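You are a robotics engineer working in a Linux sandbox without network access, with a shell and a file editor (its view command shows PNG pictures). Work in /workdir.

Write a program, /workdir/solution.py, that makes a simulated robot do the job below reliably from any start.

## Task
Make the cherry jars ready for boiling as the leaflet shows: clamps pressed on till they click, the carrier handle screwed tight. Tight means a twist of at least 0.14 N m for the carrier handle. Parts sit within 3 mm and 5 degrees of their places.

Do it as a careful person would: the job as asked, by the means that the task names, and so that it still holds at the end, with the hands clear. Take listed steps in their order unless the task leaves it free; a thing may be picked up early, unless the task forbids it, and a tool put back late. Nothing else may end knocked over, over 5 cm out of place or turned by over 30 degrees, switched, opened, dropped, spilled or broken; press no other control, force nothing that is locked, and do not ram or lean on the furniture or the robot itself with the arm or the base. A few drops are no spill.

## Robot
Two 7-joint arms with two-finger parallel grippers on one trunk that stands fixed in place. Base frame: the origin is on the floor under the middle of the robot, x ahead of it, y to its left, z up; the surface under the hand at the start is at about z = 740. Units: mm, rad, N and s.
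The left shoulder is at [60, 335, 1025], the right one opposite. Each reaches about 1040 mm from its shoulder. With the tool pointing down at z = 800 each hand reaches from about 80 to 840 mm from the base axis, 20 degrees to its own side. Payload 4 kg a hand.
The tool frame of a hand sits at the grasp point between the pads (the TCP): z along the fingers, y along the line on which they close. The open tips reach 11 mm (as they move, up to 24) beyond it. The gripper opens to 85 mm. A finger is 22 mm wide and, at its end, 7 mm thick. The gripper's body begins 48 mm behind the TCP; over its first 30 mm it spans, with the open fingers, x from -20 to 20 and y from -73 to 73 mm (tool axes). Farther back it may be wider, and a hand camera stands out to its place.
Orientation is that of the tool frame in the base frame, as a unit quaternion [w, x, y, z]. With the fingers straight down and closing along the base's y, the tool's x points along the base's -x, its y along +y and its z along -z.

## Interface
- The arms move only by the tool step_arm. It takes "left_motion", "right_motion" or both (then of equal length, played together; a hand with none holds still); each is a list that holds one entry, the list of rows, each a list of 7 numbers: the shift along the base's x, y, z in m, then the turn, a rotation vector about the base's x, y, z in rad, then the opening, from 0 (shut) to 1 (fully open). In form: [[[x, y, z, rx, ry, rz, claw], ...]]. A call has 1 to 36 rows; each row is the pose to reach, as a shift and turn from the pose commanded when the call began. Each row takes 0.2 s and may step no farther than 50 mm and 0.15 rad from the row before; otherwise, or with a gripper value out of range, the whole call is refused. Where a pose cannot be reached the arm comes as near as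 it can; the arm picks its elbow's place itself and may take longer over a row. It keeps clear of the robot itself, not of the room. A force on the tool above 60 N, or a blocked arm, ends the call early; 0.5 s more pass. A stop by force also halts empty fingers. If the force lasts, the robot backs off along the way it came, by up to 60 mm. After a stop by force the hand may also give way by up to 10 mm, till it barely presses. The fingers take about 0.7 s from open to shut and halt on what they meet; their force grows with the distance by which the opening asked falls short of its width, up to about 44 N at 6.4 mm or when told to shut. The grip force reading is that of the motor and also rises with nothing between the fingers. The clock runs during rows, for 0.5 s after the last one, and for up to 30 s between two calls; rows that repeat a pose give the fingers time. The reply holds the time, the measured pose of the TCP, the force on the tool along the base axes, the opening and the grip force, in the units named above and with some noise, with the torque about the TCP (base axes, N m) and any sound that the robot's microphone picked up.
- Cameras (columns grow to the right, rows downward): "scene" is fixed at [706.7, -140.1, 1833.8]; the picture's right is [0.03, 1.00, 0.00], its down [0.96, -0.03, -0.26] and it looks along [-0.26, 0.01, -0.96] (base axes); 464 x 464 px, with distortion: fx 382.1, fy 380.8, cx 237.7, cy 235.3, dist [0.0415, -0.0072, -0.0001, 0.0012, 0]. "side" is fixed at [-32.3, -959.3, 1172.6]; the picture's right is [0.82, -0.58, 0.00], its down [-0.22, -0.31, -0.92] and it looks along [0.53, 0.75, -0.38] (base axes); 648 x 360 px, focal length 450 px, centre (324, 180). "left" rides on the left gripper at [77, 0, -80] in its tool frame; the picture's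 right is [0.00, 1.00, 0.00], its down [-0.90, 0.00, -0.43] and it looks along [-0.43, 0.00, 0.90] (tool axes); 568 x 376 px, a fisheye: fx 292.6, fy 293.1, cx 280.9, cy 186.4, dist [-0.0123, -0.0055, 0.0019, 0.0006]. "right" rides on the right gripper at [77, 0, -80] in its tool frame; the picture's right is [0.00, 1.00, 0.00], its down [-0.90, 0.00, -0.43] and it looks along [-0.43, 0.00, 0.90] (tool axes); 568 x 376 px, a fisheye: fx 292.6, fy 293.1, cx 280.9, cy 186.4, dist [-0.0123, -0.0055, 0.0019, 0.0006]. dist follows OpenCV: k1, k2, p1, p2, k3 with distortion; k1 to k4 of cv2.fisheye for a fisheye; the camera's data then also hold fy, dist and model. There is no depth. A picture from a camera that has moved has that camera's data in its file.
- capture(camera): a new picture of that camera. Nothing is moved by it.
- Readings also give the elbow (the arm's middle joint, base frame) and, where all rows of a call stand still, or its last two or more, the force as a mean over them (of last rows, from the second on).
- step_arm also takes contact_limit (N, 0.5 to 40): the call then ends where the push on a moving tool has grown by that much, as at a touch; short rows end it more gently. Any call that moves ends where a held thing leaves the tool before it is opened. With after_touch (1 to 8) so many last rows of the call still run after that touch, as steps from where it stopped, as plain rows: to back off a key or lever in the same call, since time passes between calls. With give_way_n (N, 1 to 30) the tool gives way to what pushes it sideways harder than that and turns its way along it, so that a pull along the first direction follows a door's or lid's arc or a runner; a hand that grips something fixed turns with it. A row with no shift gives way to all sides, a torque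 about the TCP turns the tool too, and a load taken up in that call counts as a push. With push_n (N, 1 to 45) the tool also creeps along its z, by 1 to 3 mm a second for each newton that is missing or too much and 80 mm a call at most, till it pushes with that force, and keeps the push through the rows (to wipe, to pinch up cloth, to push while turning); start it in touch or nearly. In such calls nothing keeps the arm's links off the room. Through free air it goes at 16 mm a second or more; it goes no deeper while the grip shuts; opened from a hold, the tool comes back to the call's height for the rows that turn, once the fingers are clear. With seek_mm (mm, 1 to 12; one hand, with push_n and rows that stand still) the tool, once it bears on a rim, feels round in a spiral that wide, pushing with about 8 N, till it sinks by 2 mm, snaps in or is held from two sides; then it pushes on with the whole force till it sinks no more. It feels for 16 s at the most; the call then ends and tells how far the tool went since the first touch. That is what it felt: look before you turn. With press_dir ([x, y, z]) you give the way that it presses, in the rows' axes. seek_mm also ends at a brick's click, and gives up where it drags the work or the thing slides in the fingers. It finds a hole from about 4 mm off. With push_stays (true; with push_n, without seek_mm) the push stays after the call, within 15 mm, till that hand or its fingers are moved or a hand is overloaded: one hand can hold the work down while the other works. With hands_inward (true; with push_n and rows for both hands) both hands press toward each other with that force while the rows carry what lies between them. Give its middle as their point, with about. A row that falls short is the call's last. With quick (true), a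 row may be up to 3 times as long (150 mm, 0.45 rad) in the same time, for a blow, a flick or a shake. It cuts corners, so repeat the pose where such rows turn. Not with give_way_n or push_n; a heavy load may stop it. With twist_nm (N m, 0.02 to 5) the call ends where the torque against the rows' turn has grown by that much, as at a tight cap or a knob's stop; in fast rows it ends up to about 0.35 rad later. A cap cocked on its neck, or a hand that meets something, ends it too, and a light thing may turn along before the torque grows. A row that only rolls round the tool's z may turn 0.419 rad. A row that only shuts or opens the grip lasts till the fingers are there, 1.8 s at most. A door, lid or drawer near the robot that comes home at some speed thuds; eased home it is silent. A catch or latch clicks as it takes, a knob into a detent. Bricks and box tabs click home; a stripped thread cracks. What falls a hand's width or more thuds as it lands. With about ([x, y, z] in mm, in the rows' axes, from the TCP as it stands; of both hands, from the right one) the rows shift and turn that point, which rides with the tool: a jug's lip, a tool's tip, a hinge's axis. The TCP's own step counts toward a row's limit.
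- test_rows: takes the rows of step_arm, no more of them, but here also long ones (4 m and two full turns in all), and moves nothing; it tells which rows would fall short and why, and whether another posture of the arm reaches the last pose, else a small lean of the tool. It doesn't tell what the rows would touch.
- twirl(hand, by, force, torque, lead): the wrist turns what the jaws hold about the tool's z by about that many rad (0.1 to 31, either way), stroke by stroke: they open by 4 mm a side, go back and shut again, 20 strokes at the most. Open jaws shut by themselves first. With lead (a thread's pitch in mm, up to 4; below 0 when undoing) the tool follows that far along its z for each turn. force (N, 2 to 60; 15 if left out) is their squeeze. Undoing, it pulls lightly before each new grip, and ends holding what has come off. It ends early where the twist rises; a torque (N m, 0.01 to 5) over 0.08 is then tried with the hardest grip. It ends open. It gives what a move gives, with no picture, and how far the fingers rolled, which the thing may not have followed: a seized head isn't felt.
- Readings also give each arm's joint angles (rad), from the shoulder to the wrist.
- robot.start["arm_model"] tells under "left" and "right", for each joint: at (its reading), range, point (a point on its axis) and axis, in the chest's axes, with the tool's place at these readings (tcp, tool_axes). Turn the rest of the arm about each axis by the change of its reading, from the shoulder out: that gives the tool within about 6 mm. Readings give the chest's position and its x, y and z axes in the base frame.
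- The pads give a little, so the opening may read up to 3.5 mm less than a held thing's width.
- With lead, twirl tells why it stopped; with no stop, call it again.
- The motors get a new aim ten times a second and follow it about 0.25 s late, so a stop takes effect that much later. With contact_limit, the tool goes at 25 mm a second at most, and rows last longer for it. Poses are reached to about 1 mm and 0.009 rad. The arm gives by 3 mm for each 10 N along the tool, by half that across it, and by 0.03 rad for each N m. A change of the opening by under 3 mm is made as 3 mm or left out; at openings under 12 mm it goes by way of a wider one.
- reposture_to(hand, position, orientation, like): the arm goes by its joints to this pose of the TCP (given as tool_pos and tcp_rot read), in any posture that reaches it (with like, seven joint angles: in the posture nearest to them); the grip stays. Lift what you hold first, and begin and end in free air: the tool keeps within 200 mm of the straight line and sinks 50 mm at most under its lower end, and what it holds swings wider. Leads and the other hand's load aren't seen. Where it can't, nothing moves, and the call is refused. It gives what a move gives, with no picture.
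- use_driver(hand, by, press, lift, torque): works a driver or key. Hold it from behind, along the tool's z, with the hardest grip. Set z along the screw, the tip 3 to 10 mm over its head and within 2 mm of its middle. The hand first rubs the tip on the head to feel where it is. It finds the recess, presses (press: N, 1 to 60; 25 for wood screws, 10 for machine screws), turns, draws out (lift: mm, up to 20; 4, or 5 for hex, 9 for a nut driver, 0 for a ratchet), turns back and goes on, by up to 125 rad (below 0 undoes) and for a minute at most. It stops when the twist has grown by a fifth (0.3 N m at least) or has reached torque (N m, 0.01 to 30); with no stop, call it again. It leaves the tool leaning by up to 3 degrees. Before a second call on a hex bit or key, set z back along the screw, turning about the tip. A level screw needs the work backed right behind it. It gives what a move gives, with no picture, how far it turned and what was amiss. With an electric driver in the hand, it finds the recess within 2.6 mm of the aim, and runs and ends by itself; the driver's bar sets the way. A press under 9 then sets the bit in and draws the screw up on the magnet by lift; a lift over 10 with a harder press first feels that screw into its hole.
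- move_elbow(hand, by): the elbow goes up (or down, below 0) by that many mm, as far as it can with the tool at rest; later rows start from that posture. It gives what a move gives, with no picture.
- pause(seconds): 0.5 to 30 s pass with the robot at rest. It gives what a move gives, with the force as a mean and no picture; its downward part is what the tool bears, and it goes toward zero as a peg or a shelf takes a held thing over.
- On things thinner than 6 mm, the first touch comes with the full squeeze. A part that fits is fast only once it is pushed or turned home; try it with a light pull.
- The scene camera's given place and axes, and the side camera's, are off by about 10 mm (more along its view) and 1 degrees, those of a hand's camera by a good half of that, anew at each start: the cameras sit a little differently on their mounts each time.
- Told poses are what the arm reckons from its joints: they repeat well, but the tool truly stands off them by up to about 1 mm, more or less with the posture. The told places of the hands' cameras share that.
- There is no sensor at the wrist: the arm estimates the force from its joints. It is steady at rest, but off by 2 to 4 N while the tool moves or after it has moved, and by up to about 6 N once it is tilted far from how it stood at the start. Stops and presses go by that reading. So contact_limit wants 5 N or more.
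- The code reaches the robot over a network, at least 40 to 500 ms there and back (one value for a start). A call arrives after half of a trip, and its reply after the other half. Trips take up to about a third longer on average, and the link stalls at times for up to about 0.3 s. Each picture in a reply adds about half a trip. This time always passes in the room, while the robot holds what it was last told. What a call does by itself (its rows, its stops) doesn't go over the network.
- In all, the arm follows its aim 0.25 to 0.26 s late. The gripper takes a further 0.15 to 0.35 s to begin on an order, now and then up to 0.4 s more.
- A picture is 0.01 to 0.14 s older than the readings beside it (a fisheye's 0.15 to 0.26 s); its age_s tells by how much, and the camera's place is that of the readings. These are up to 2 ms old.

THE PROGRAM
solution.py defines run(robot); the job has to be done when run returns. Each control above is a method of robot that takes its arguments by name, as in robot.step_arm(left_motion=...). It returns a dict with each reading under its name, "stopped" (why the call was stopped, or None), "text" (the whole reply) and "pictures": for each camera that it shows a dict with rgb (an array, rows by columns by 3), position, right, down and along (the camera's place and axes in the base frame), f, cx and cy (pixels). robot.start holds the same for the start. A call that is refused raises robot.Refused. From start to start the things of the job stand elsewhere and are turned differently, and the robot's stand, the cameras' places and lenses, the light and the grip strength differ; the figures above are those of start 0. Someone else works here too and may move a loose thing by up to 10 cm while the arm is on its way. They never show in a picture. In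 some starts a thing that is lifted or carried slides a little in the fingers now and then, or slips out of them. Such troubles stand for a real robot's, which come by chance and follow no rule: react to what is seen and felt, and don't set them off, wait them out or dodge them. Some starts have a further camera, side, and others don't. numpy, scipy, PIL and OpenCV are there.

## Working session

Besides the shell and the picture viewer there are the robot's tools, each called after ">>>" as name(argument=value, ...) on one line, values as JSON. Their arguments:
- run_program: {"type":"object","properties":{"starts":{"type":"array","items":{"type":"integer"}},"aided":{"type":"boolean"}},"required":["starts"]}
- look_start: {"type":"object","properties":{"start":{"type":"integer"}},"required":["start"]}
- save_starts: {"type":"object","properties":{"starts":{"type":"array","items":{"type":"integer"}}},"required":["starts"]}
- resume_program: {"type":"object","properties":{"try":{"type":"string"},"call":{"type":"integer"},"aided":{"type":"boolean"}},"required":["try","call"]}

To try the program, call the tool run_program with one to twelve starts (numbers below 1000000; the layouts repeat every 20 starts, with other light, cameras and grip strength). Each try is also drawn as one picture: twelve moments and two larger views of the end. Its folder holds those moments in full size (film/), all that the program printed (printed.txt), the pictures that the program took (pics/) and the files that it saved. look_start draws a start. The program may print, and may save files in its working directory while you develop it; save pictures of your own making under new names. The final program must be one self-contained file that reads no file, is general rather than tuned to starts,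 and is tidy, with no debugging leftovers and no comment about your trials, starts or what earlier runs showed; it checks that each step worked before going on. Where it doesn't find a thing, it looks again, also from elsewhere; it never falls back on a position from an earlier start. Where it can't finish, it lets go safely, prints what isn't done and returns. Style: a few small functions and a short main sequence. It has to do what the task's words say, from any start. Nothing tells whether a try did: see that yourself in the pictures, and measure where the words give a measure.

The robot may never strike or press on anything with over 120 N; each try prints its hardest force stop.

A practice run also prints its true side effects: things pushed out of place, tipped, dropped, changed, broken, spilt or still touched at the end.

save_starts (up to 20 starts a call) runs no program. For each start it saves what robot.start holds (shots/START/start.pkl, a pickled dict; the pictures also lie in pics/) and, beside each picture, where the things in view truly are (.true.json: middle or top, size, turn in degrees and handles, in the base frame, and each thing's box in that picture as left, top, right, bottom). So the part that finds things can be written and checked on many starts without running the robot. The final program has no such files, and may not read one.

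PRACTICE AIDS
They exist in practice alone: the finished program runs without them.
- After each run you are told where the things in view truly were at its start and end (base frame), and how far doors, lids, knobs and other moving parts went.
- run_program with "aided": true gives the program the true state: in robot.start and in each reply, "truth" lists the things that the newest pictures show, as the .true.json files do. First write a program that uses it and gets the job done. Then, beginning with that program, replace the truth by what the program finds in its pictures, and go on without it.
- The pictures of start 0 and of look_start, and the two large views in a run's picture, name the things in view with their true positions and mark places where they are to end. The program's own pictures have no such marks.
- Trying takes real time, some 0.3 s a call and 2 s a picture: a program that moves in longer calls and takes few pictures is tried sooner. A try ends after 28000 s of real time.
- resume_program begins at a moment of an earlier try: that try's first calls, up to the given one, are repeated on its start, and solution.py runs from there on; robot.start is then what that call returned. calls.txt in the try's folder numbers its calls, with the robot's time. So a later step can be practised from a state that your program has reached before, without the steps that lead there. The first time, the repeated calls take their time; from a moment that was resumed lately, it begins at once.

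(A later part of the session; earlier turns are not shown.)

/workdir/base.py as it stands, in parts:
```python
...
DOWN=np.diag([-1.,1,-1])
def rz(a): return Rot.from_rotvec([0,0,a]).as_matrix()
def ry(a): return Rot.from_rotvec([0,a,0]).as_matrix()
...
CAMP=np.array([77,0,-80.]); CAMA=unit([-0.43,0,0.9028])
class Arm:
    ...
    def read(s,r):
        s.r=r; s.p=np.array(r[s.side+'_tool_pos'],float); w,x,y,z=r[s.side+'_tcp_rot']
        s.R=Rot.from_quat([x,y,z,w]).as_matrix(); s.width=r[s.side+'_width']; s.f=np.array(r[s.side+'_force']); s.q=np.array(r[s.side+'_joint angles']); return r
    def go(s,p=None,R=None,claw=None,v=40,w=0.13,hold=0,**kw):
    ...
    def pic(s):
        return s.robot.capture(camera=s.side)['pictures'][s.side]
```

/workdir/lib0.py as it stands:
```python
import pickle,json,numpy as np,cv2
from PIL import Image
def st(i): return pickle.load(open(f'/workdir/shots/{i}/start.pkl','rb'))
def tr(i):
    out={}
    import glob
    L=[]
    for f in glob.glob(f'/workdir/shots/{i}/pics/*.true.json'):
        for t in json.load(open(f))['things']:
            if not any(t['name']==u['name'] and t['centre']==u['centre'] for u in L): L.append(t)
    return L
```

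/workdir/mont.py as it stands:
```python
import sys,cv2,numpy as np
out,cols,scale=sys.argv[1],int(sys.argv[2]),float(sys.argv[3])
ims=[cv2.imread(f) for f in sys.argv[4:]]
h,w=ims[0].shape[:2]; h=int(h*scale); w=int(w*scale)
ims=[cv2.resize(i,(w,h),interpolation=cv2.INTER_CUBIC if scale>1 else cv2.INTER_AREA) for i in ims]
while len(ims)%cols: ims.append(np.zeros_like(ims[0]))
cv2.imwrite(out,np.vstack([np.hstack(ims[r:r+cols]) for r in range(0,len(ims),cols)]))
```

View /workdir/runs/005_start0/film.png

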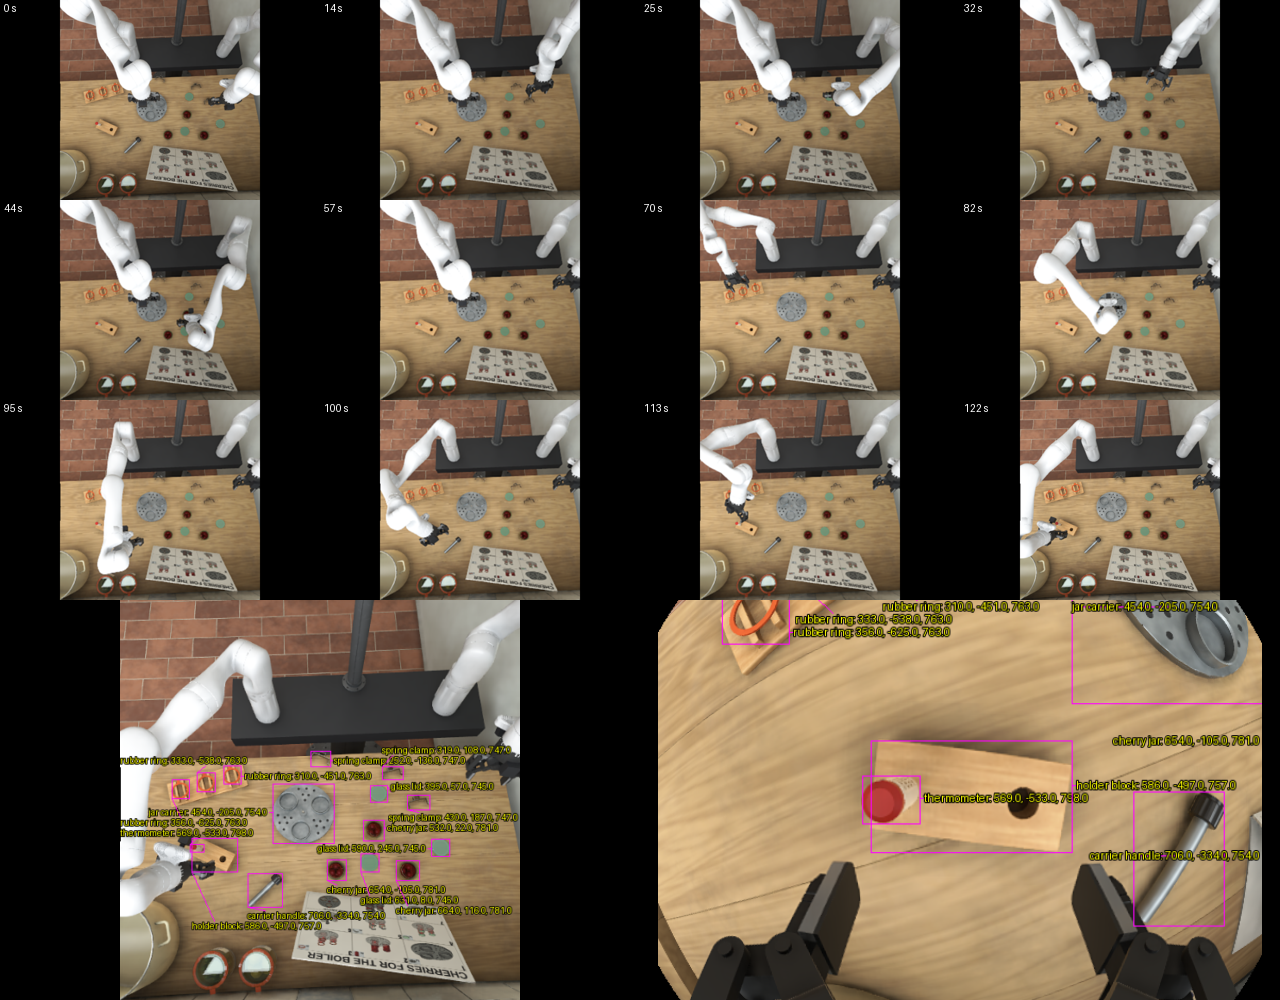

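View /workdir/v/a.png

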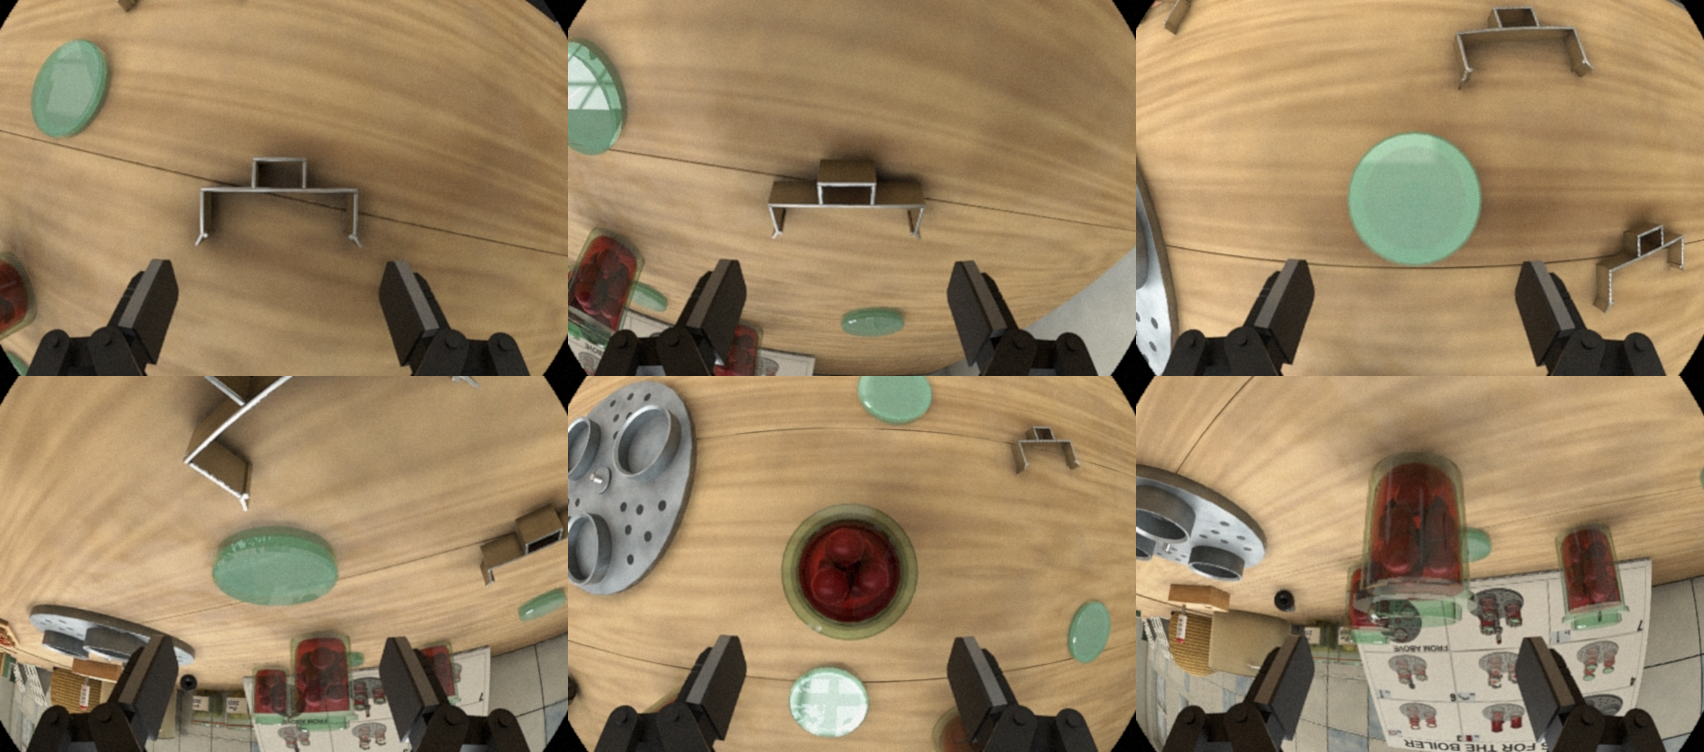

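View /workdir/v/b.png

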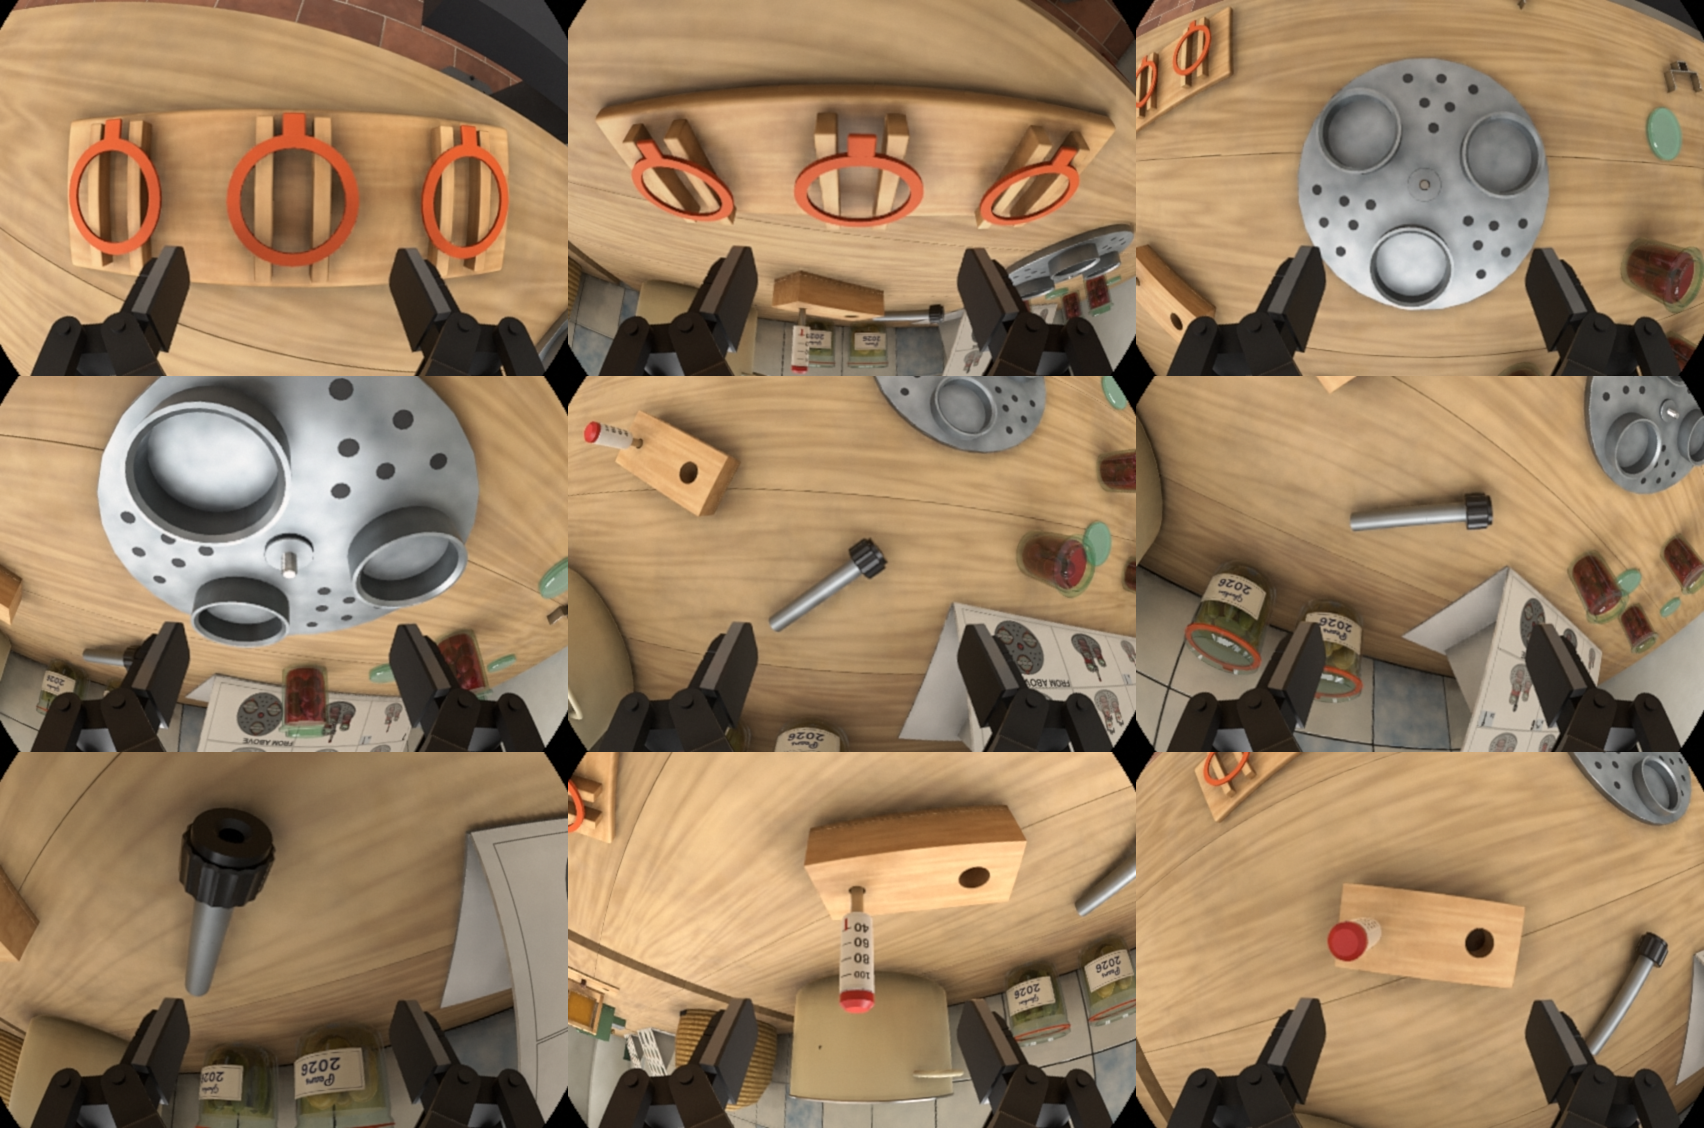

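```bash
cd /workdir; python3 -c "
from lib0 import *
import collections
D=collections.defaultdict(list)
for i in range(20):
  T=tr(i); s=st(i)
  g=lambda n:[t for t in T if t['name']==n]
  f=lambda n,y=0:' '.join('(%d,%d%s)'%(t['centre'][0],t['centre'][1],',%d'%t['yaw'] if y else '') for t in g(n))
  print(i,'C',f('jar carrier',1),'H',f('carrier handle',1),'T',f('thermometer',1),'Lf',f('leaflet',1),'J',f('cherry jar'),'L',f('glass lid'),'K',f('spring clamp',1),'R',f('rubber ring',1)[:14], 'side' in s['pictures'], s['pictures']['left']['f'],s['pictures']['right']['f'])
  for t in T: D[t['name']].append(t['centre']+t['size']+t['foot_top_z'])
for k,v in D.items(): v=np.array(v); print(k,len(v),v.min(0),v.max(0))
"
python3 mont.py v/a.png 4 0.8 shots/{0,1,4,7,9,11,14,17}/pics/000_left.png
```

```text
0 C (454,-205,21) H (706,-334,28) T (569,-533,-116) Lf (840,-9,-99) J (532,22) (654,-105) (664,116) L (590,245) (631,8) (395,57) K (252,-136,-115) (319,108,-79) (430,187,-78) R (310,-451,-75) True 292.6 292.6
1 C (468,-177,80) H (503,-593,71) T (589,-424,-118) Lf (788,136,-100) J (574,240) (387,203) (598,45) L (408,65) (500,76) (474,207) K (269,-20,16) (333,327,-127) (258,232,-119) R (340,-405,-99) True 292.6 292.6
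2 C (468,-148,-91) H (534,-538,-86) T (578,-531,-98) Lf  J (636,-187) (413,25) (521,60) L (305,-125) (568,176) (305,166) K (654,-32,169) (407,171,18) (406,348,-52) R (366,-351,-97) True 292.6 292.6
3 C (500,-285,86) H (598,-435,-118) T (528,-600,-71) Lf  J (576,-86) (500,27) (525,153) L (271,-45) (447,-93) (344,162) K (281,-304,172) (387,55,-47) (340,-135,-176) R (383,-488,-94) True 292.6 292.6
4 C (490,-220,-90) H (719,-419,-10) T (548,-507,-92) Lf  J (564,7) (352,0) (663,-32) L (540,121) (382,229) (348,121) K (276,-203,122) (477,-42,-83) (568,238,-22) R (355,-447,-101 True 292.6 292.6
5 C (490,-220,-90) H (652,-172,-131) T (570,-490,-116) Lf  J (504,-40) (608,256) (635,-27) L (324,-288) (319,-118) (352,31) K (354,130,108) (563,137,111) (464,242,152) R (402,-437,-109 True 292.6 292.6
6 C (540,-220,-90) H (689,-480,0) T (601,-536,-91) Lf (821,-48,-91) J (736,-338) (540,-48) (623,141) L (471,195) (385,-38) (412,60) K (362,-191,30) (373,178,156) (684,279,24) R (464,-428,-89) True 292.6 292.6
7 C (488,-300,98) H (323,-517,-136) T (667,-540,-92) Lf (773,127,-94) J (698,-315) (348,172) (450,-5) L (558,242) (329,-1) (549,-26) K (323,-267,86) (591,147,100) (331,-98,-119) R (502,-519,-81) True 292.6 292.6
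8 C (727,-284,8) H (489,-559,-178) T (770,-614,-77) Lf  J (523,-4) (653,43) (556,-194) L (448,-299) (465,-137) (470,268) K (456,-411,-72) (569,-114,-2) (731,164,129) R (610,-491,-96) True 292.6 292.6
9 C (564,-189,2) H (859,-285,8) T (656,-482,-79) Lf  J (713,-12) (436,285) (622,228) L (753,134) (563,17) (624,145) K (409,124,-126) (388,-156,-122) (711,326,147) R (497,-390,-95) True 292.6 292.6
10 C (625,-271,-97) H (854,-448,6) T (661,-550,-73) Lf  J (523,217) (718,-66) (707,101) L (565,87) (636,254) (584,-49) K (454,-172,-64) (423,120,44) (445,-64,130) R (518,-501,-90) True 292.6 292.6
11 C (414,-240,179) H (651,-261,134) T (646,-512,-76) Lf  J (668,-65) (528,-12) (580,122) L (418,-53) (426,78) (314,258) K (300,-64,-153) (325,123,-63) (561,211,97) R (386,-492,-67) True 292.6 292.6
12 C (678,-347,92) H (473,-198,72) T (601,-618,-98) Lf  J (601,-177) (387,134) (386,248) L (349,-86) (333,13) (485,179) K (337,-200,53) (548,-64,-74) (505,98,-173) R (398,-492,-93) True 292.6 292.6
13 C (482,-248,92) H (683,-360,178) T (490,-534,-91) Lf (782,-6,-91) J (460,238) (582,92) (580,-25) L (353,-39) (296,134) (477,32) K (225,-74,-126) (369,281,98) (386,113,-114) R (302,-331,-97) True 292.6 292.6
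14 C (540,-170,-90) H (577,-342,-116) T (754,-356,-95) Lf  J (570,-14) (585,92) (445,47) L (575,336) (694,214) (364,166) K (328,-49,-61) (500,164,-60) (427,-37,2) R (440,-422,-79) True 292.6 292.6
15 C (526,-287,81) H (297,-336,-135) T (609,-611,-86) Lf  J (418,95) (548,-100) (472,227) L (623,116) (626,1) (340,-115) K (363,-205,99) (446,-116,165) (371,223,-32) R (337,-495,-75) True 292.6 292.6
16 C (565,-214,-83) H (388,-385,-73) T (726,-474,-90) Lf  J (377,-131) (618,64) (659,232) L (469,-18) (504,98) (421,323) K (348,22,-92) (529,200,-31) (418,204,45) R (517,-418,-81) True 292.6 292.6
17 C (461,-256,-101) H (753,-339,-133) T (544,-520,-101) Lf (794,101,-91) J (641,-276) (660,-169) (503,244) L (289,-191) (328,233) (627,128) K (596,-28,-56) (379,24,-121) (425,119,-145) R (382,-495,-83) True 292.6 292.6
18 C (632,-213,-163) H (775,-430,0) T (654,-540,-97) Lf  J (706,-25) (612,-14) (712,217) L (467,4) (495,211) (498,102) K (421,-78,26) (388,78,115) (621,78,163) R (501,-458,-104 True 292.6 292.6
19 C (509,-176,-96) H (311,-311,174) T (627,-441,-89) Lf  J (481,-10) (515,130) (678,136) L (644,25) (322,-169) (394,124) K (326,-51,-74) (276,47,51) (393,218,5) R (483,-379,-108 True 292.6 292.6
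jar carrier 20 [ 414. -347.  754.  210.  210.   28.  740.  768.] [ 727. -148.  754.  210.  210.   28.  740.  768.]
cherry jar 60 [ 348. -338.  781.   60.   60.   83.  740.  823.] [736. 285. 781.  60.  60.  83. 740. 823.]
rubber ring 60 [ 278. -697.  763.   58.   67.    2.  762.  764.] [ 610. -331.  763.   58.   67.    2.  762.  764.]
glass lid 60 [ 271. -299.  745.   58.   58.   11.  740.  751.] [753. 336. 745.  58.  58.  11. 740. 751.]
thermometer 20 [ 490. -618.  798.   18.   18.  106.  745.  851.] [ 770. -356.  798.   18.   18.  106.  745.  851.]
spring clamp 60 [ 225. -411.  747.   71.   14.   37.  740.  754.] [731. 348. 747.  71.  14.  37. 740. 754.]
carrier handle 20 [ 297. -593.  753.   34.   34.  128.  725.  776.] [ 859. -172.  754.   34.   34.  128.  732.  783.]
leaflet 6 [ 773.  -48.  873.  420.  193.  265.  740. 1005.] [ 840.  136.  873.  420.  193.  265.  740. 1005.]
ring board 4 [ 360. -581.  751.  270.   90.   22.  740.  762.] [ 605. -441.  751.  270.   90.   22.  740.  762.]
holder block 10 [ 515. -578.  757.  130.   60.   35.  740.  775.] [ 757. -316.  757.  130.   60.   35.  740.  775.]
```

View /workdir/v/a.png

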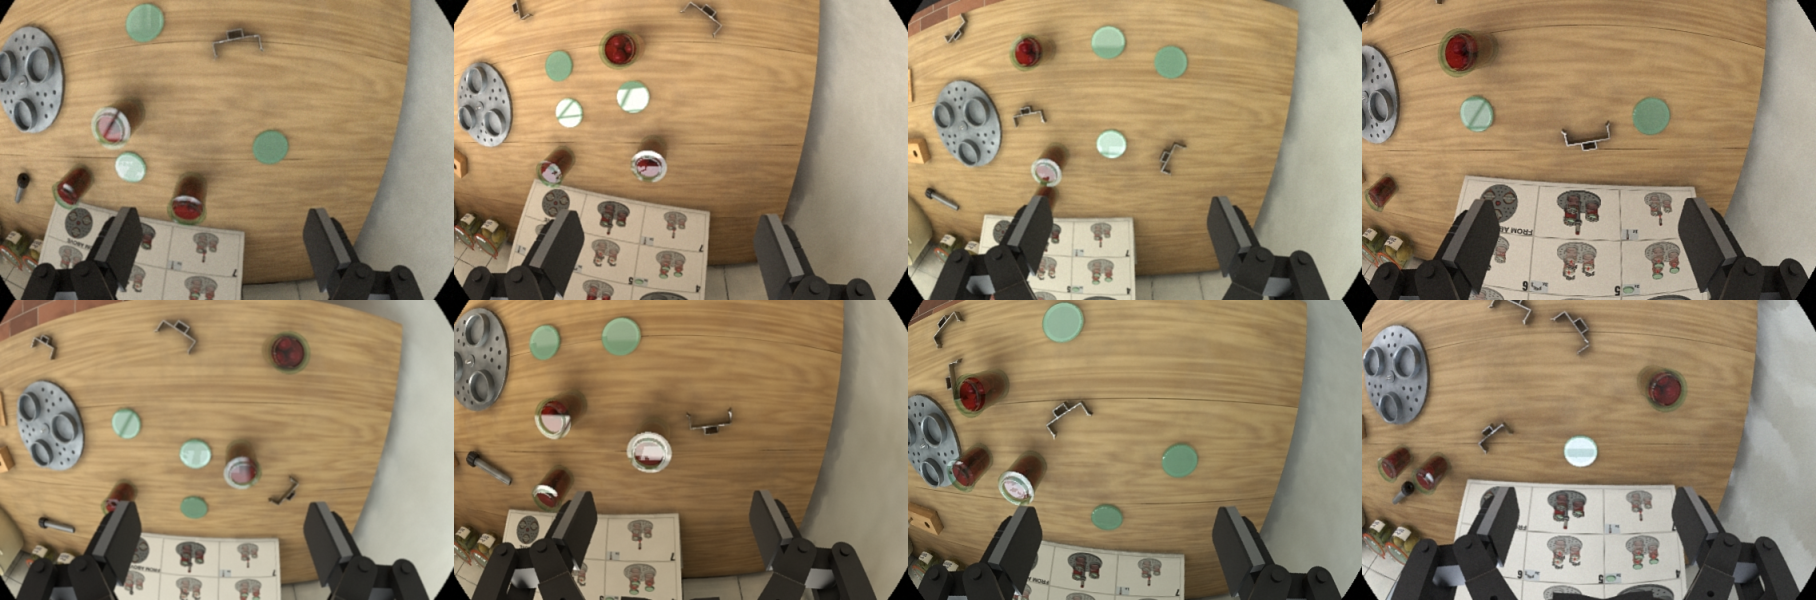

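```bash
cd /workdir; cat > main.py <<'E'
import pickle,time
def run(robot):
    L,Rr=Arm(robot,'left'),Arm(robot,'right'); pics=[]
    def st(a,n): print(n,a.side,a.p,np.round(a.q,2),a.r[a.side+'_elbow'])
    st(L,'0'); L.read(robot.move_elbow(hand='left',by=100)); st(L,'elbow'); print(L.r['text'][:200])
    for p,y in (([350,340,950],0),([350,340,800],0),([350,340,950],90),([350,340,950],180),([650,100,950],180),([650,100,950],0),([350,-50,950],20),([400,300,1050],0)):
        Rr.go([450,-450,1050]) if p[1]==100 and y==180 else 0
        L.go(p,rz(np.radians(y))@DOWN); st(L,y)
    def view(a,t,d,yaw,pitch,claw=1):
        R=rz(np.radians(yaw))@ry(np.radians(-pitch))@DOWN
        p=np.array(t)-R@(CAMP+CAMA*d)
        a.go(p,R,claw=claw,hold=1); pic=a.pic(); st(a,(yaw,pitch,np.round(a.p-p,1))); pics.append(dict(pic=pic,p=a.p,R=a.R,w=a.width,side=a.side))
    C=[454,-205,750]
    for y,pi,d in ((0,0,260),(0,-25,240),(0,25,220),(-45,20,220),(-90,0,240),(-90,-25,240),(-135,0,240),(-180,0,240),(-180,-25,300),(-270,0,240),(-180,10,200),(-90,30,200),(0,0,200),(0,0,360)):
        view(Rr,C,d,y,pi)
    for c in (0.75,0.5,0.25,0): view(Rr,C,360,0,0,c)
    pickle.dump(pics,open('pics.pkl','wb'))
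E
cat base.py main.py > solution.py
```

```text
(no output)
```

>>> run_program(starts=[0])

```text
start 0: the program ran to its end; ended at 87 s after 46 calls; force stops 0; side effects: none; picture: runs/006_start0/film.png
truly, at the start (base frame, mm): jar carrier middle [454.0, -205.0, 754.0], turned 21.0 degrees; cherry jar middle [532.0, 22.0, 781.0], turned 64.0 degrees; rubber ring middle [310.0, -451.0, 763.0], turned -75.0 degrees; glass lid middle [590.0, 245.0, 745.0], turned -19.0 degrees; cherry jar middle [654.0, -105.0, 781.0], turned 173.0 degrees; rubber ring middle [333.0, -538.0, 763.0], turned -75.0 degrees; glass lid middle [631.0, 8.0, 745.0], turned -151.0 degrees; cherry jar middle [664.0, 116.0, 781.0], turned -96.0 degrees; rubber ring middle [356.0, -625.0, 763.0], turned -75.0 degrees; glass lid middle [395.0, 57.0, 745.0], turned -76.0 degrees; thermometer middle [569.0, -533.0, 798.0], turned -116.0 degrees; spring clamp middle [252.0, -136.0, 747.0], turned -115.0 degrees; spring clamp middle [319.0, 108.0, 747.0], turned -79.0 degrees; spring clamp middle [430.0, 187.0, 747.0], turned -78.0 degrees; carrier handle middle [706.0, -334.0, 754.0], turned 28.0 degrees; leaflet middle [840.0, -9.0, 873.0], turned -99.0 degrees
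truly, at the end (base frame, mm): jar carrier middle [454.0, -205.0, 754.0], turned 21.0 degrees; cherry jar middle [532.0, 22.0, 781.0], turned 64.0 degrees; rubber ring middle [310.0, -451.0, 763.0], turned -75.0 degrees; glass lid middle [590.0, 245.0, 745.0], turned -19.0 degrees; cherry jar middle [654.0, -105.0, 781.0], turned 173.0 degrees; rubber ring middle [333.0, -538.0, 763.0], turned -75.0 degrees; glass lid middle [631.0, 8.0, 745.0], turned -151.0 degrees; cherry jar middle [664.0, 116.0, 781.0], turned -96.0 degrees; rubber ring middle [356.0, -625.0, 763.0], turned -75.0 degrees; glass lid middle [395.0, 57.0, 745.0], turned -76.0 degrees; thermometer middle [569.0, -533.0, 798.0], turned -116.0 degrees; spring clamp middle [252.0, -136.0, 747.0], turned -115.0 degrees; spring clamp middle [319.0, 108.0, 747.0], turned -79.0 degrees; spring clamp middle [430.0, 187.0, 747.0], turned -78.0 degrees; carrier handle middle [706.0, -334.0, 754.0], turned 28.0 degrees; ring board middle [338.0, -537.0, 751.0], turned -75.0 degrees
[220.1, -47.0, 1120.0]
0 left [ 400.1  300.2 1049.3] [ 1.14  0.8   2.01  1.78 -0.71  1.72 -2.25] [201.0, 60.0, 1315.0]
(0, 0, array([ 0.3,  0.1, -0.4])) right [ 419.5 -204.9  904.3] [-0.36  0.56 -1.    1.91  0.56  0.99  2.23] [262.0, -414.9, 1384.1]
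(0, -25, array([1.2, 0.4, 0.5])) right [ 489.2 -204.6  885.4] [-0.2   0.97 -0.9   1.27  0.47  1.57  2.47] [397.0, -404.9, 1266.1]
(0, 25, array([-1. , -0.4, -0.5])) right [ 386.9 -205.4  849.6] [ 0.18  0.35 -0.48  2.48  1.63  0.39  0.99] [200.0, -311.8, 1420.9]
(-45, 20, array([-0. ,  0.5,  0.3])) right [ 413.6 -164.1  855.7] [ 0.34  0.52 -0.5   2.05  0.85  0.84  0.91] [255.9, -267.2, 1392.1]
(-90, 0, array([ 0.2, -0.1, -0.3])) right [ 454.2 -178.9  886.4] [-0.01  0.52 -0.53  1.82  0.33  0.89  0.9 ] [266.1, -338.0, 1392.0]
(-90, -25, array([ 0.2, -0.1,  0.4])) right [ 454.2 -239.1  885.3] [-0.68  0.63 -0.85  1.93  0.04  0.74  1.49] [246.1, -489.8, 1367.0]
(-135, 0, array([-0.3, -0.3, -0.1])) right [ 472.2 -186.8  886.6] [ 0.13  0.5  -0.3   1.78  0.19  0.88  0.27] [260.1, -310.1, 1394.0]
(-180, 0, array([0.5, 0. , 0. ])) right [ 480.7 -205.   886.7] [ 0.22  0.49 -0.09  1.78  0.05  0.88 -0.34] [254.1, -293.0, 1395.9]
(-180, -25, array([-0.1,  0.2, -0.4])) right [ 420.4 -204.8  944.5] [ 0.52  0.08  0.02  2.26  0.48  0.45 -0.89] [94.0, -317.0, 1444.0]
(-270, 0, array([ 0.4, -0.4,  0.5])) right [ 454.4 -231.6  887.2] [ 0.44  0.43  0.27  1.89 -0.16  0.84 -1.66] [222.0, -260.2, 1407.0]
(-180, 10, array([-0.6,  0.5, -0.3])) right [ 479.7 -204.5  847.2] [ 0.16  0.66 -0.16  1.64  0.06  1.02 -0.32] [314.8, -295.0, 1358.0]
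(-90, 30, array([0.2, 0.1, 0.3])) right [ 454.2 -146.8  832.9] [ 0.51  0.82 -0.34  1.56  0.64  1.28  0.44] [330.0, -187.1, 1314.0]
(0, 0, array([-0.6, -0.7,  0.3])) right [ 444.4 -205.7  850.9] [-0.32  0.71 -0.96  1.91  0.74  0.92  2.13] [315.0, -423.1, 1346.8]
(0, 0, array([ 0.5,  0.9, -0. ])) right [ 376.7 -204.1  995. ] [-0.59  0.39 -1.29  1.86  0.4   1.2   2.32] [181.8, -424.9, 1416.0]
(0, 0, array([ 0. , -0.3, -0.3])) right [ 376.2 -205.3  994.7] [-0.58  0.39 -1.28  1.86  0.4   1.2   2.31] [182.9, -423.1, 1416.1]
(0, 0, array([ 0. , -0.4, -0.3])) right [ 376.2 -205.4  994.7] [-0.6   0.39 -1.29  1.86  0.4   1.2   2.32] [181.0, -425.0, 1417.1]
(0, 0, array([ 0. , -0.1,  0.3])) right [ 376.2 -205.1  995.3] [-0.6   0.39 -1.29  1.86  0.4   1.2   2.32] [182.2, -425.1, 1416.1]
(0, 0, array([ 0. , -0.1,  0.3])) right [ 376.2 -205.1  995.3] [-0.6   0.39 -1.29  1.86  0.4   1.2   2.32] [182.2, -425.1, 1416.1]
```

```bash
cd /workdir; head -18 runs/006_start0/printed.txt | cut -c1-200; head -16 runs/006_start0/calls.txt | tr '\n' ';'
```

```text
0 left [ 515.7  170.8 1005.4] [-0.09  0.54 -0.7   1.4   0.35  1.33  2.51] [271.9, 355.1, 1387.1]
elbow left [ 515.6  170.8 1005.5] [ 0.22  0.46 -0.18  1.41  0.08  1.29  2.74] [241.0, 296.1, 1402.9]
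time: 2.0
left_tool_pos: [515.6, 170.8, 1005.5]
left_tcp_rot: [-0.001, -0.001, 1.0, 0.0]
left_force: [-0.8, 0.3, 0.9]
left_ft_torque: [-0.25, -0.13, 0.12]
left_width: 85.1
left_gripper_force: 0.1
left
0 left [349.6 338.8 950. ] [-0.66  0.13 -0.68  2.1   0.1   0.95  3.06] [95.2, 366.0, 1442.9]
0 left [350.5 340.6 800. ] [-0.37  0.49 -0.43  2.33  0.51  0.41  2.65] [240.9, 407.0, 1396.0]
90 left [349.7 340.4 949.7] [-0.31  0.1  -0.3   2.11  0.04  0.94  1.56] [95.0, 347.0, 1444.0]
180 left [349.8 340.4 950.1] [-0.19  0.09 -0.16  2.11  0.02  0.95  0.02] [95.9, 342.0, 1444.1]
180 left [650.2  98.8 949.9] [ 0.31  0.88 -0.17  0.81  0.13  1.46 -0.44] [368.8, 236.1, 1293.9]
0 left [650.  100.4 950.3] [ 0.76  1.1   1.38  0.84 -1.09  1.75 -3.06] [341.0, 76.9, 1210.9]
20 left [493.8  23.6 950. ] [ 1.2   1.33  2.02  1.37 -1.4   2.05 -3.06] [220.1, -47.0, 1120.0]
0 left [ 400.1  300.2 1049.3] [ 1.14  0.8   2.01  1.78 -0.71  1.72 -2.25] [201.0, 60.0, 1315.0]
1 2.0 s move_elbow;2 4.7 s step_arm;3 6.4 s step_arm;4 10.0 s step_arm;5 13.5 s step_arm;6 15.6 s step_arm;7 18.7 s step_arm;8 25.1 s step_arm;9 27.1 s step_arm;10 29.6 s step_arm;11 32.4 s step_arm;12 32.8 s capture;13 35.0 s step_arm;14 35.4 s capture;15 38.9 s step_arm;16 39.4 s capture;
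```

```bash
cd /workdir; cat > cal0.py <<'E'
import pickle,numpy as np,cv2
from scipy.spatial.transform import Rotation as Rot
from scipy.optimize import least_squares
class Cam:
    def __init__(s,pic,fix=np.zeros(6)):
        s.pic=pic; s.rgb=pic['rgb']; A=np.column_stack([pic['right'],pic['down'],pic['along']])
        A=Rot.from_matrix(A).as_matrix()
        s.o=pic['position']+A@fix[:3]; s.A=A@Rot.from_rotvec(fix[3:]).as_matrix()
        s.f=np.array([pic['f'],pic['fy']]); s.c=np.array([pic['cx'],pic['cy']]); s.k=np.array(pic['dist'])
    def px(s,P):
        q=(np.asarray(P,float)-s.o)@s.A; r=np.hypot(q[...,0],q[...,1])+1e-9; t=np.arctan2(r,q[...,2]); t2=t*t; k=s.k
        return q[...,:2]*(t*(1+t2*(k[0]+t2*(k[1]+t2*(k[2]+t2*k[3]))))/r)[...,None]*s.f+s.c
    def ray(s,uv):
        m=(np.asarray(uv,float)-s.c)/s.f; d=np.linalg.norm(m,axis=-1)+1e-9; t=d.copy(); k=s.k
        for _ in range(6): t2=t*t; t=d/(1+t2*(k[0]+t2*(k[1]+t2*(k[2]+t2*k[3]))))
        return np.concatenate([m*(np.sin(t)/d)[...,None],np.cos(t)[...,None]],-1)@s.A.T
    def at(s,uv,z):
        d=s.ray(uv); return s.o+d*((z-s.o[2])/d[...,2])[...,None]
    def ortho(s,c,half,res,z):
        g=np.arange(-half,half+1e-6,res); X,Y=np.meshgrid(c[0]+g,c[1]+g,indexing='ij')
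        uv=s.px(np.stack([X,Y,0*X+z],-1)).astype(np.float32)
        return cv2.remap(s.rgb,uv[...,0],uv[...,1],cv2.INTER_CUBIC)
def holes(cam,c,z):
    im=cam.ortho(c,110,0.5,z).astype(np.float32).mean(2)
    bg=cv2.morphologyEx(im,cv2.MORPH_CLOSE,cv2.getStructuringElement(cv2.MORPH_ELLIPSE,(29,29)))
    m=(im<0.7*bg).astype(np.uint8); n,l,st,ce=cv2.connectedComponentsWithStats(m); out=[]
    for i in range(1,n):
        x,y,w,h,a=st[i]
        if 14<=w<=23 and 14<=h<=23 and a>0.68*w*h: out.append([c[0]-110+ce[i][1]/2,c[1]-110+ce[i][0]/2,z,np.sqrt(a/np.pi)])
    return np.array(out)
if __name__=='__main__':
    P=pickle.load(open('runs/006_start0/pics.pkl','rb'))[:14]
    c=[454,-205]; H=[holes(Cam(p['pic']),c,748) for p in P]; print([len(h) for h in H], H[0][:,3].mean())
    ref=max(H,key=len)[:,:2]
    obs=[]
    for p,h in zip(P,H):
        d=h[:,None,:2]-ref[None]; best=max((d.reshape(-1,2)[np.linalg.norm(d.reshape(-1,2),axis=1)<25]),key=lambda s:(np.linalg.norm(d-s,axis=2).min(1)<4).sum())
        D=np.linalg.norm(d-best,axis=2); ok=D.min(1)<4
        obs.append((Cam(p['pic']).px(h[ok,:3]),D.argmin(1)[ok]))
    def res(x,split=False):
        X=np.column_stack([x[7:].reshape(-1,2),np.full(len(ref),x[6])])
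        r=[(Cam(p['pic'],x[:6]).at(uv,x[6])-X[i])[:,:2] for p,(uv,i) in zip(P,obs)]
        return r if split else np.concatenate(r).ravel()
    s=least_squares(res,np.r_[np.zeros(6),748,ref.ravel()],loss='soft_l1',f_scale=0.3); x=s.x
    print(np.round(x[:7],4),np.std(s.fun))
    for r in res(x,True): print(len(r),r.mean(0).round(2),r.std(0).round(2))
    X=x[7:].reshape(-1,2); m=X.mean(0); print(m); d=X-m
    a=(np.degrees(np.arctan2(d[:,1],d[:,0]))-21)%360
    for i in np.argsort(a): print(round(a[i],1),round(np.hypot(*d[i]),1),end=' | ')
    np.save('fix006.npy',x[:6])
E
python3 cal0.py
```

```text
[19, 18, 14, 17, 18, 18, 18, 18, 18, 18, 18, 14, 18, 19] 8.321957353621135
[-3.915100e+00 -2.183800e+00  2.564100e+00 -1.010000e-02 -1.200000e-03
 -1.180000e-02  7.500966e+02] 0.24104750129588348
19 [-0.07 -0.08] [0.07 0.07]
18 [0.2 0.1] [0.06 0.08]
14 [ 0.39 -0.17] [0.21 0.11]
17 [-0.11 -0.1 ] [0.08 0.07]
18 [-0.12 -0.13] [0.05 0.05]
18 [0.35 0.22] [0.06 0.04]
18 [-0.12  0.3 ] [0.08 0.09]
18 [0.29 0.03] [0.08 0.1 ]
18 [-0.26 -0.55] [0.08 0.07]
18 [-0.38  0.24] [0.07 0.07]
18 [0.24 0.11] [0.07 0.1 ]
14 [ 0.06 -0.05] [0.09 0.17]
18 [-0.02  0.09] [0.05 0.06]
19 [-0.22 -0.22] [0.11 0.12]
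[ 454.44209346 -203.77962495]
12.3 86.7 | 21.3 64.8 | 30.3 86.8 | 30.3 44.9 | 39.4 64.8 | 48.3 86.7 | 132.3 86.9 | 141.3 65.0 | 150.3 45.0 | 150.3 86.9 | 159.3 65.0 | 168.2 86.9 | 252.2 86.8 | 261.1 64.9 | 270.2 44.9 | 270.2 86.8 | 279.2 64.8 | 288.2 86.8 | 342.3 1.8 | 
```

```bash
cd /workdir; cat > dv.py <<'E'
from cal0 import *
import json,glob
def load(f,fix=np.zeros(6)):
    d=json.load(open(f.replace('.png','.json'))); d['rgb']=cv2.imread(f)[...,::-1].copy()
    for k in ('position','right','down','along'): d[k]=np.array(d[k])
    return Cam(d,fix)
def plane(cam,o,u,v,half,res,grid=10):
    g=np.arange(-half,half+1e-6,res); U,V=np.meshgrid(g,-g)
    uv=cam.px(np.array(o)+U[...,None]*np.array(u)+V[...,None]*np.array(v)).astype(np.float32)
    im=cv2.remap(cam.rgb,uv[...,0],uv[...,1],cv2.INTER_CUBIC)
    ov=im.copy()
    if grid:
      for t in np.arange(-(half//grid)*grid,half+1,grid):
        k=int(round((t+half)/res)); c=(0,0,255) if t else (255,255,0)
        cv2.line(ov,(k,0),(k,len(g)),c,1); cv2.line(ov,(0,k),(len(g),k),c,1)
    return cv2.addWeighted(im,0.7,ov,0.3,0)
def dirv(a): a=np.radians(a); return np.array([np.cos(a),np.sin(a),0])
Z=np.array([0,0,1.])
def save(ims,cols,f='v/a.png'):
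    while len(ims)%cols: ims.append(np.zeros_like(ims[0]))
    cv2.imwrite(f,np.vstack([np.hstack(ims[r:r+cols]) for r in range(0,len(ims),cols)])[...,::-1])
E
python3 -c "
from dv import *
fx=np.load('fix006.npy')
Lf=sorted(glob.glob('runs/005_start0/pics/*left.png'))[1:]; Rf=sorted(glob.glob('runs/005_start0/pics/*right.png'))[1:]
L=[load(f) for f in Lf]; R=[load(f,fx) for f in Rf]
ims=[plane(L[0],[430,187,754],dirv(-78),dirv(12),50,0.2),
plane(R[0],[333,-538,764],dirv(-75),dirv(15),50,0.2),
plane(R[3],np.array([454.4,-204.8,768])+68*dirv(21+90+240),dirv(21),dirv(111),50,0.2),
plane(R[4],[454.4,-204.8,760],dirv(110),Z,50,0.2),
plane(R[8],[569,-533,810],dirv(50),Z,50,0.2),
plane(R[6],[706,-334,754],dirv(-62),dirv(28),75,0.3),
]
save(ims,3)
"
```

```text
(no output)
```

View /workdir/v/a.png

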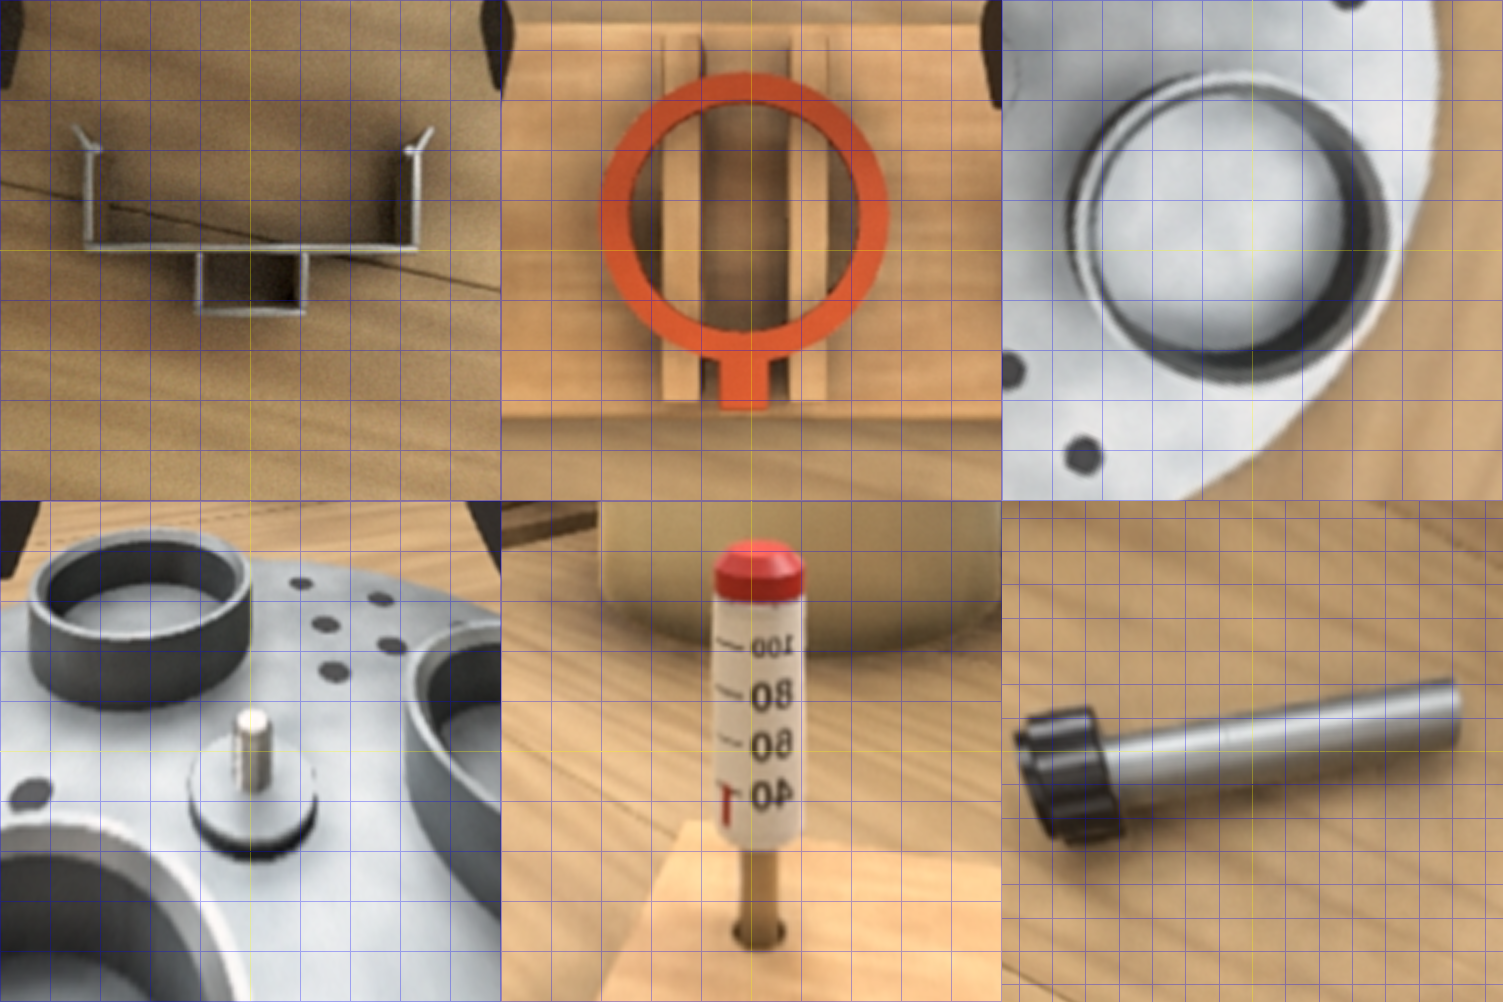

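```bash
cd /workdir; python3 -c "
from dv import *
Lf=sorted(glob.glob('runs/005_start0/pics/*left.png'))[1:]
L=[load(f) for f in Lf]; fx=np.load('fix006.npy')
J=load('runs/004_start0/pics/026_right.png',fx)
ims=[plane(L[6],[532,22,790],dirv(60),Z,50,0.2),
plane(L[5],[532,22,820],dirv(0),dirv(90),50,0.2),
plane(L[4],[395,57,745],dirv(60),Z,50,0.2),
]
save(ims,3)
"
```

```text
(no output)
```

View /workdir/v/a.png

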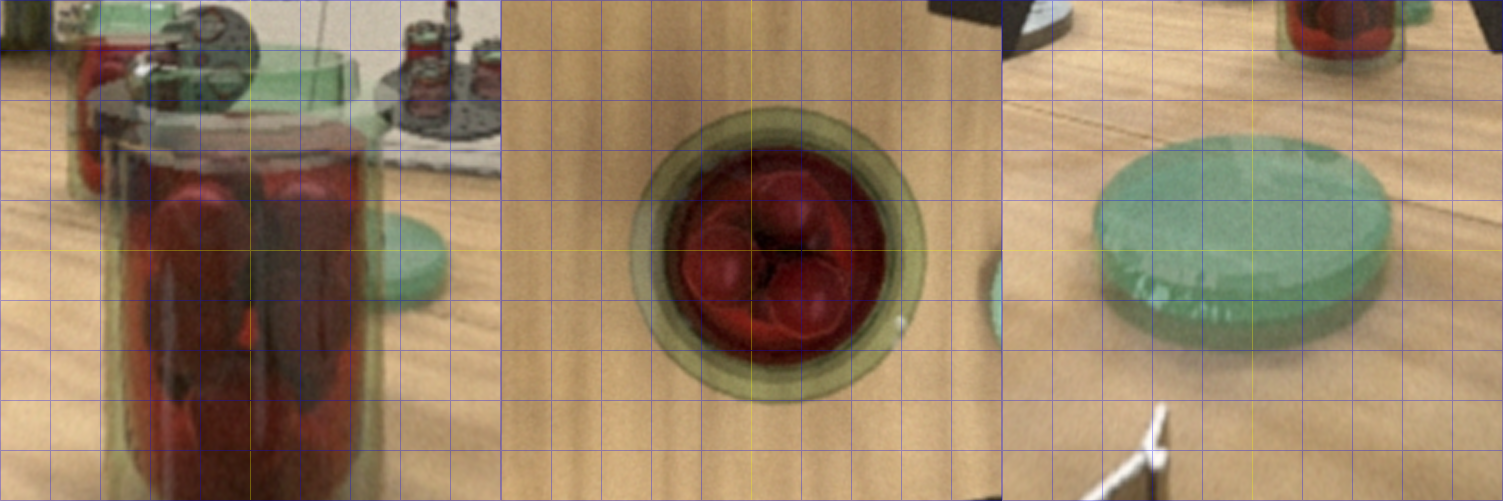

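```bash
cd /workdir; python3 -c "
from dv import *
fx=np.load('fix006.npy'); P=pickle.load(open('runs/006_start0/pics.pkl','rb'))[:14]
C=[Cam(p['pic'],fx) for p in P]; c=np.array([454.4,-203.9,0])
H=holes(C[0],c,750); H=H[np.linalg.norm(H[:,:2]-c[:2],axis=1)>20]; c[:2]=H[:,:2].mean(0); print(c,len(H))
ims=[]
for z,r in ((768,62),(750,62),(766,0)):
  ims.append(np.median([plane(k,c+Z*z+r*dirv(21.3+90+120*j),dirv(21.3+90+120*j),dirv(21.3+180+120*j),50,0.2) for k in C for j in range(3)],0).astype(np.uint8))
save(ims,3)
g=ims[0].mean(2); print(g[253,80:130:2].round(),g[253,370:420:2].round())
"
```

```text
[ 454.30758871 -203.88221138    0.        ] 18
[138. 134. 129. 124. 122. 117. 117. 124. 145. 158. 145. 182. 178. 172.
 154. 140. 124. 117. 117. 119. 122. 128. 128. 127. 128.] [ 92.  88.  86.  84.  84.  85.  90.  94. 101. 108. 112. 113. 125. 130.
 132. 116. 131. 140. 143. 148. 159. 171. 175. 176. 176.]
```

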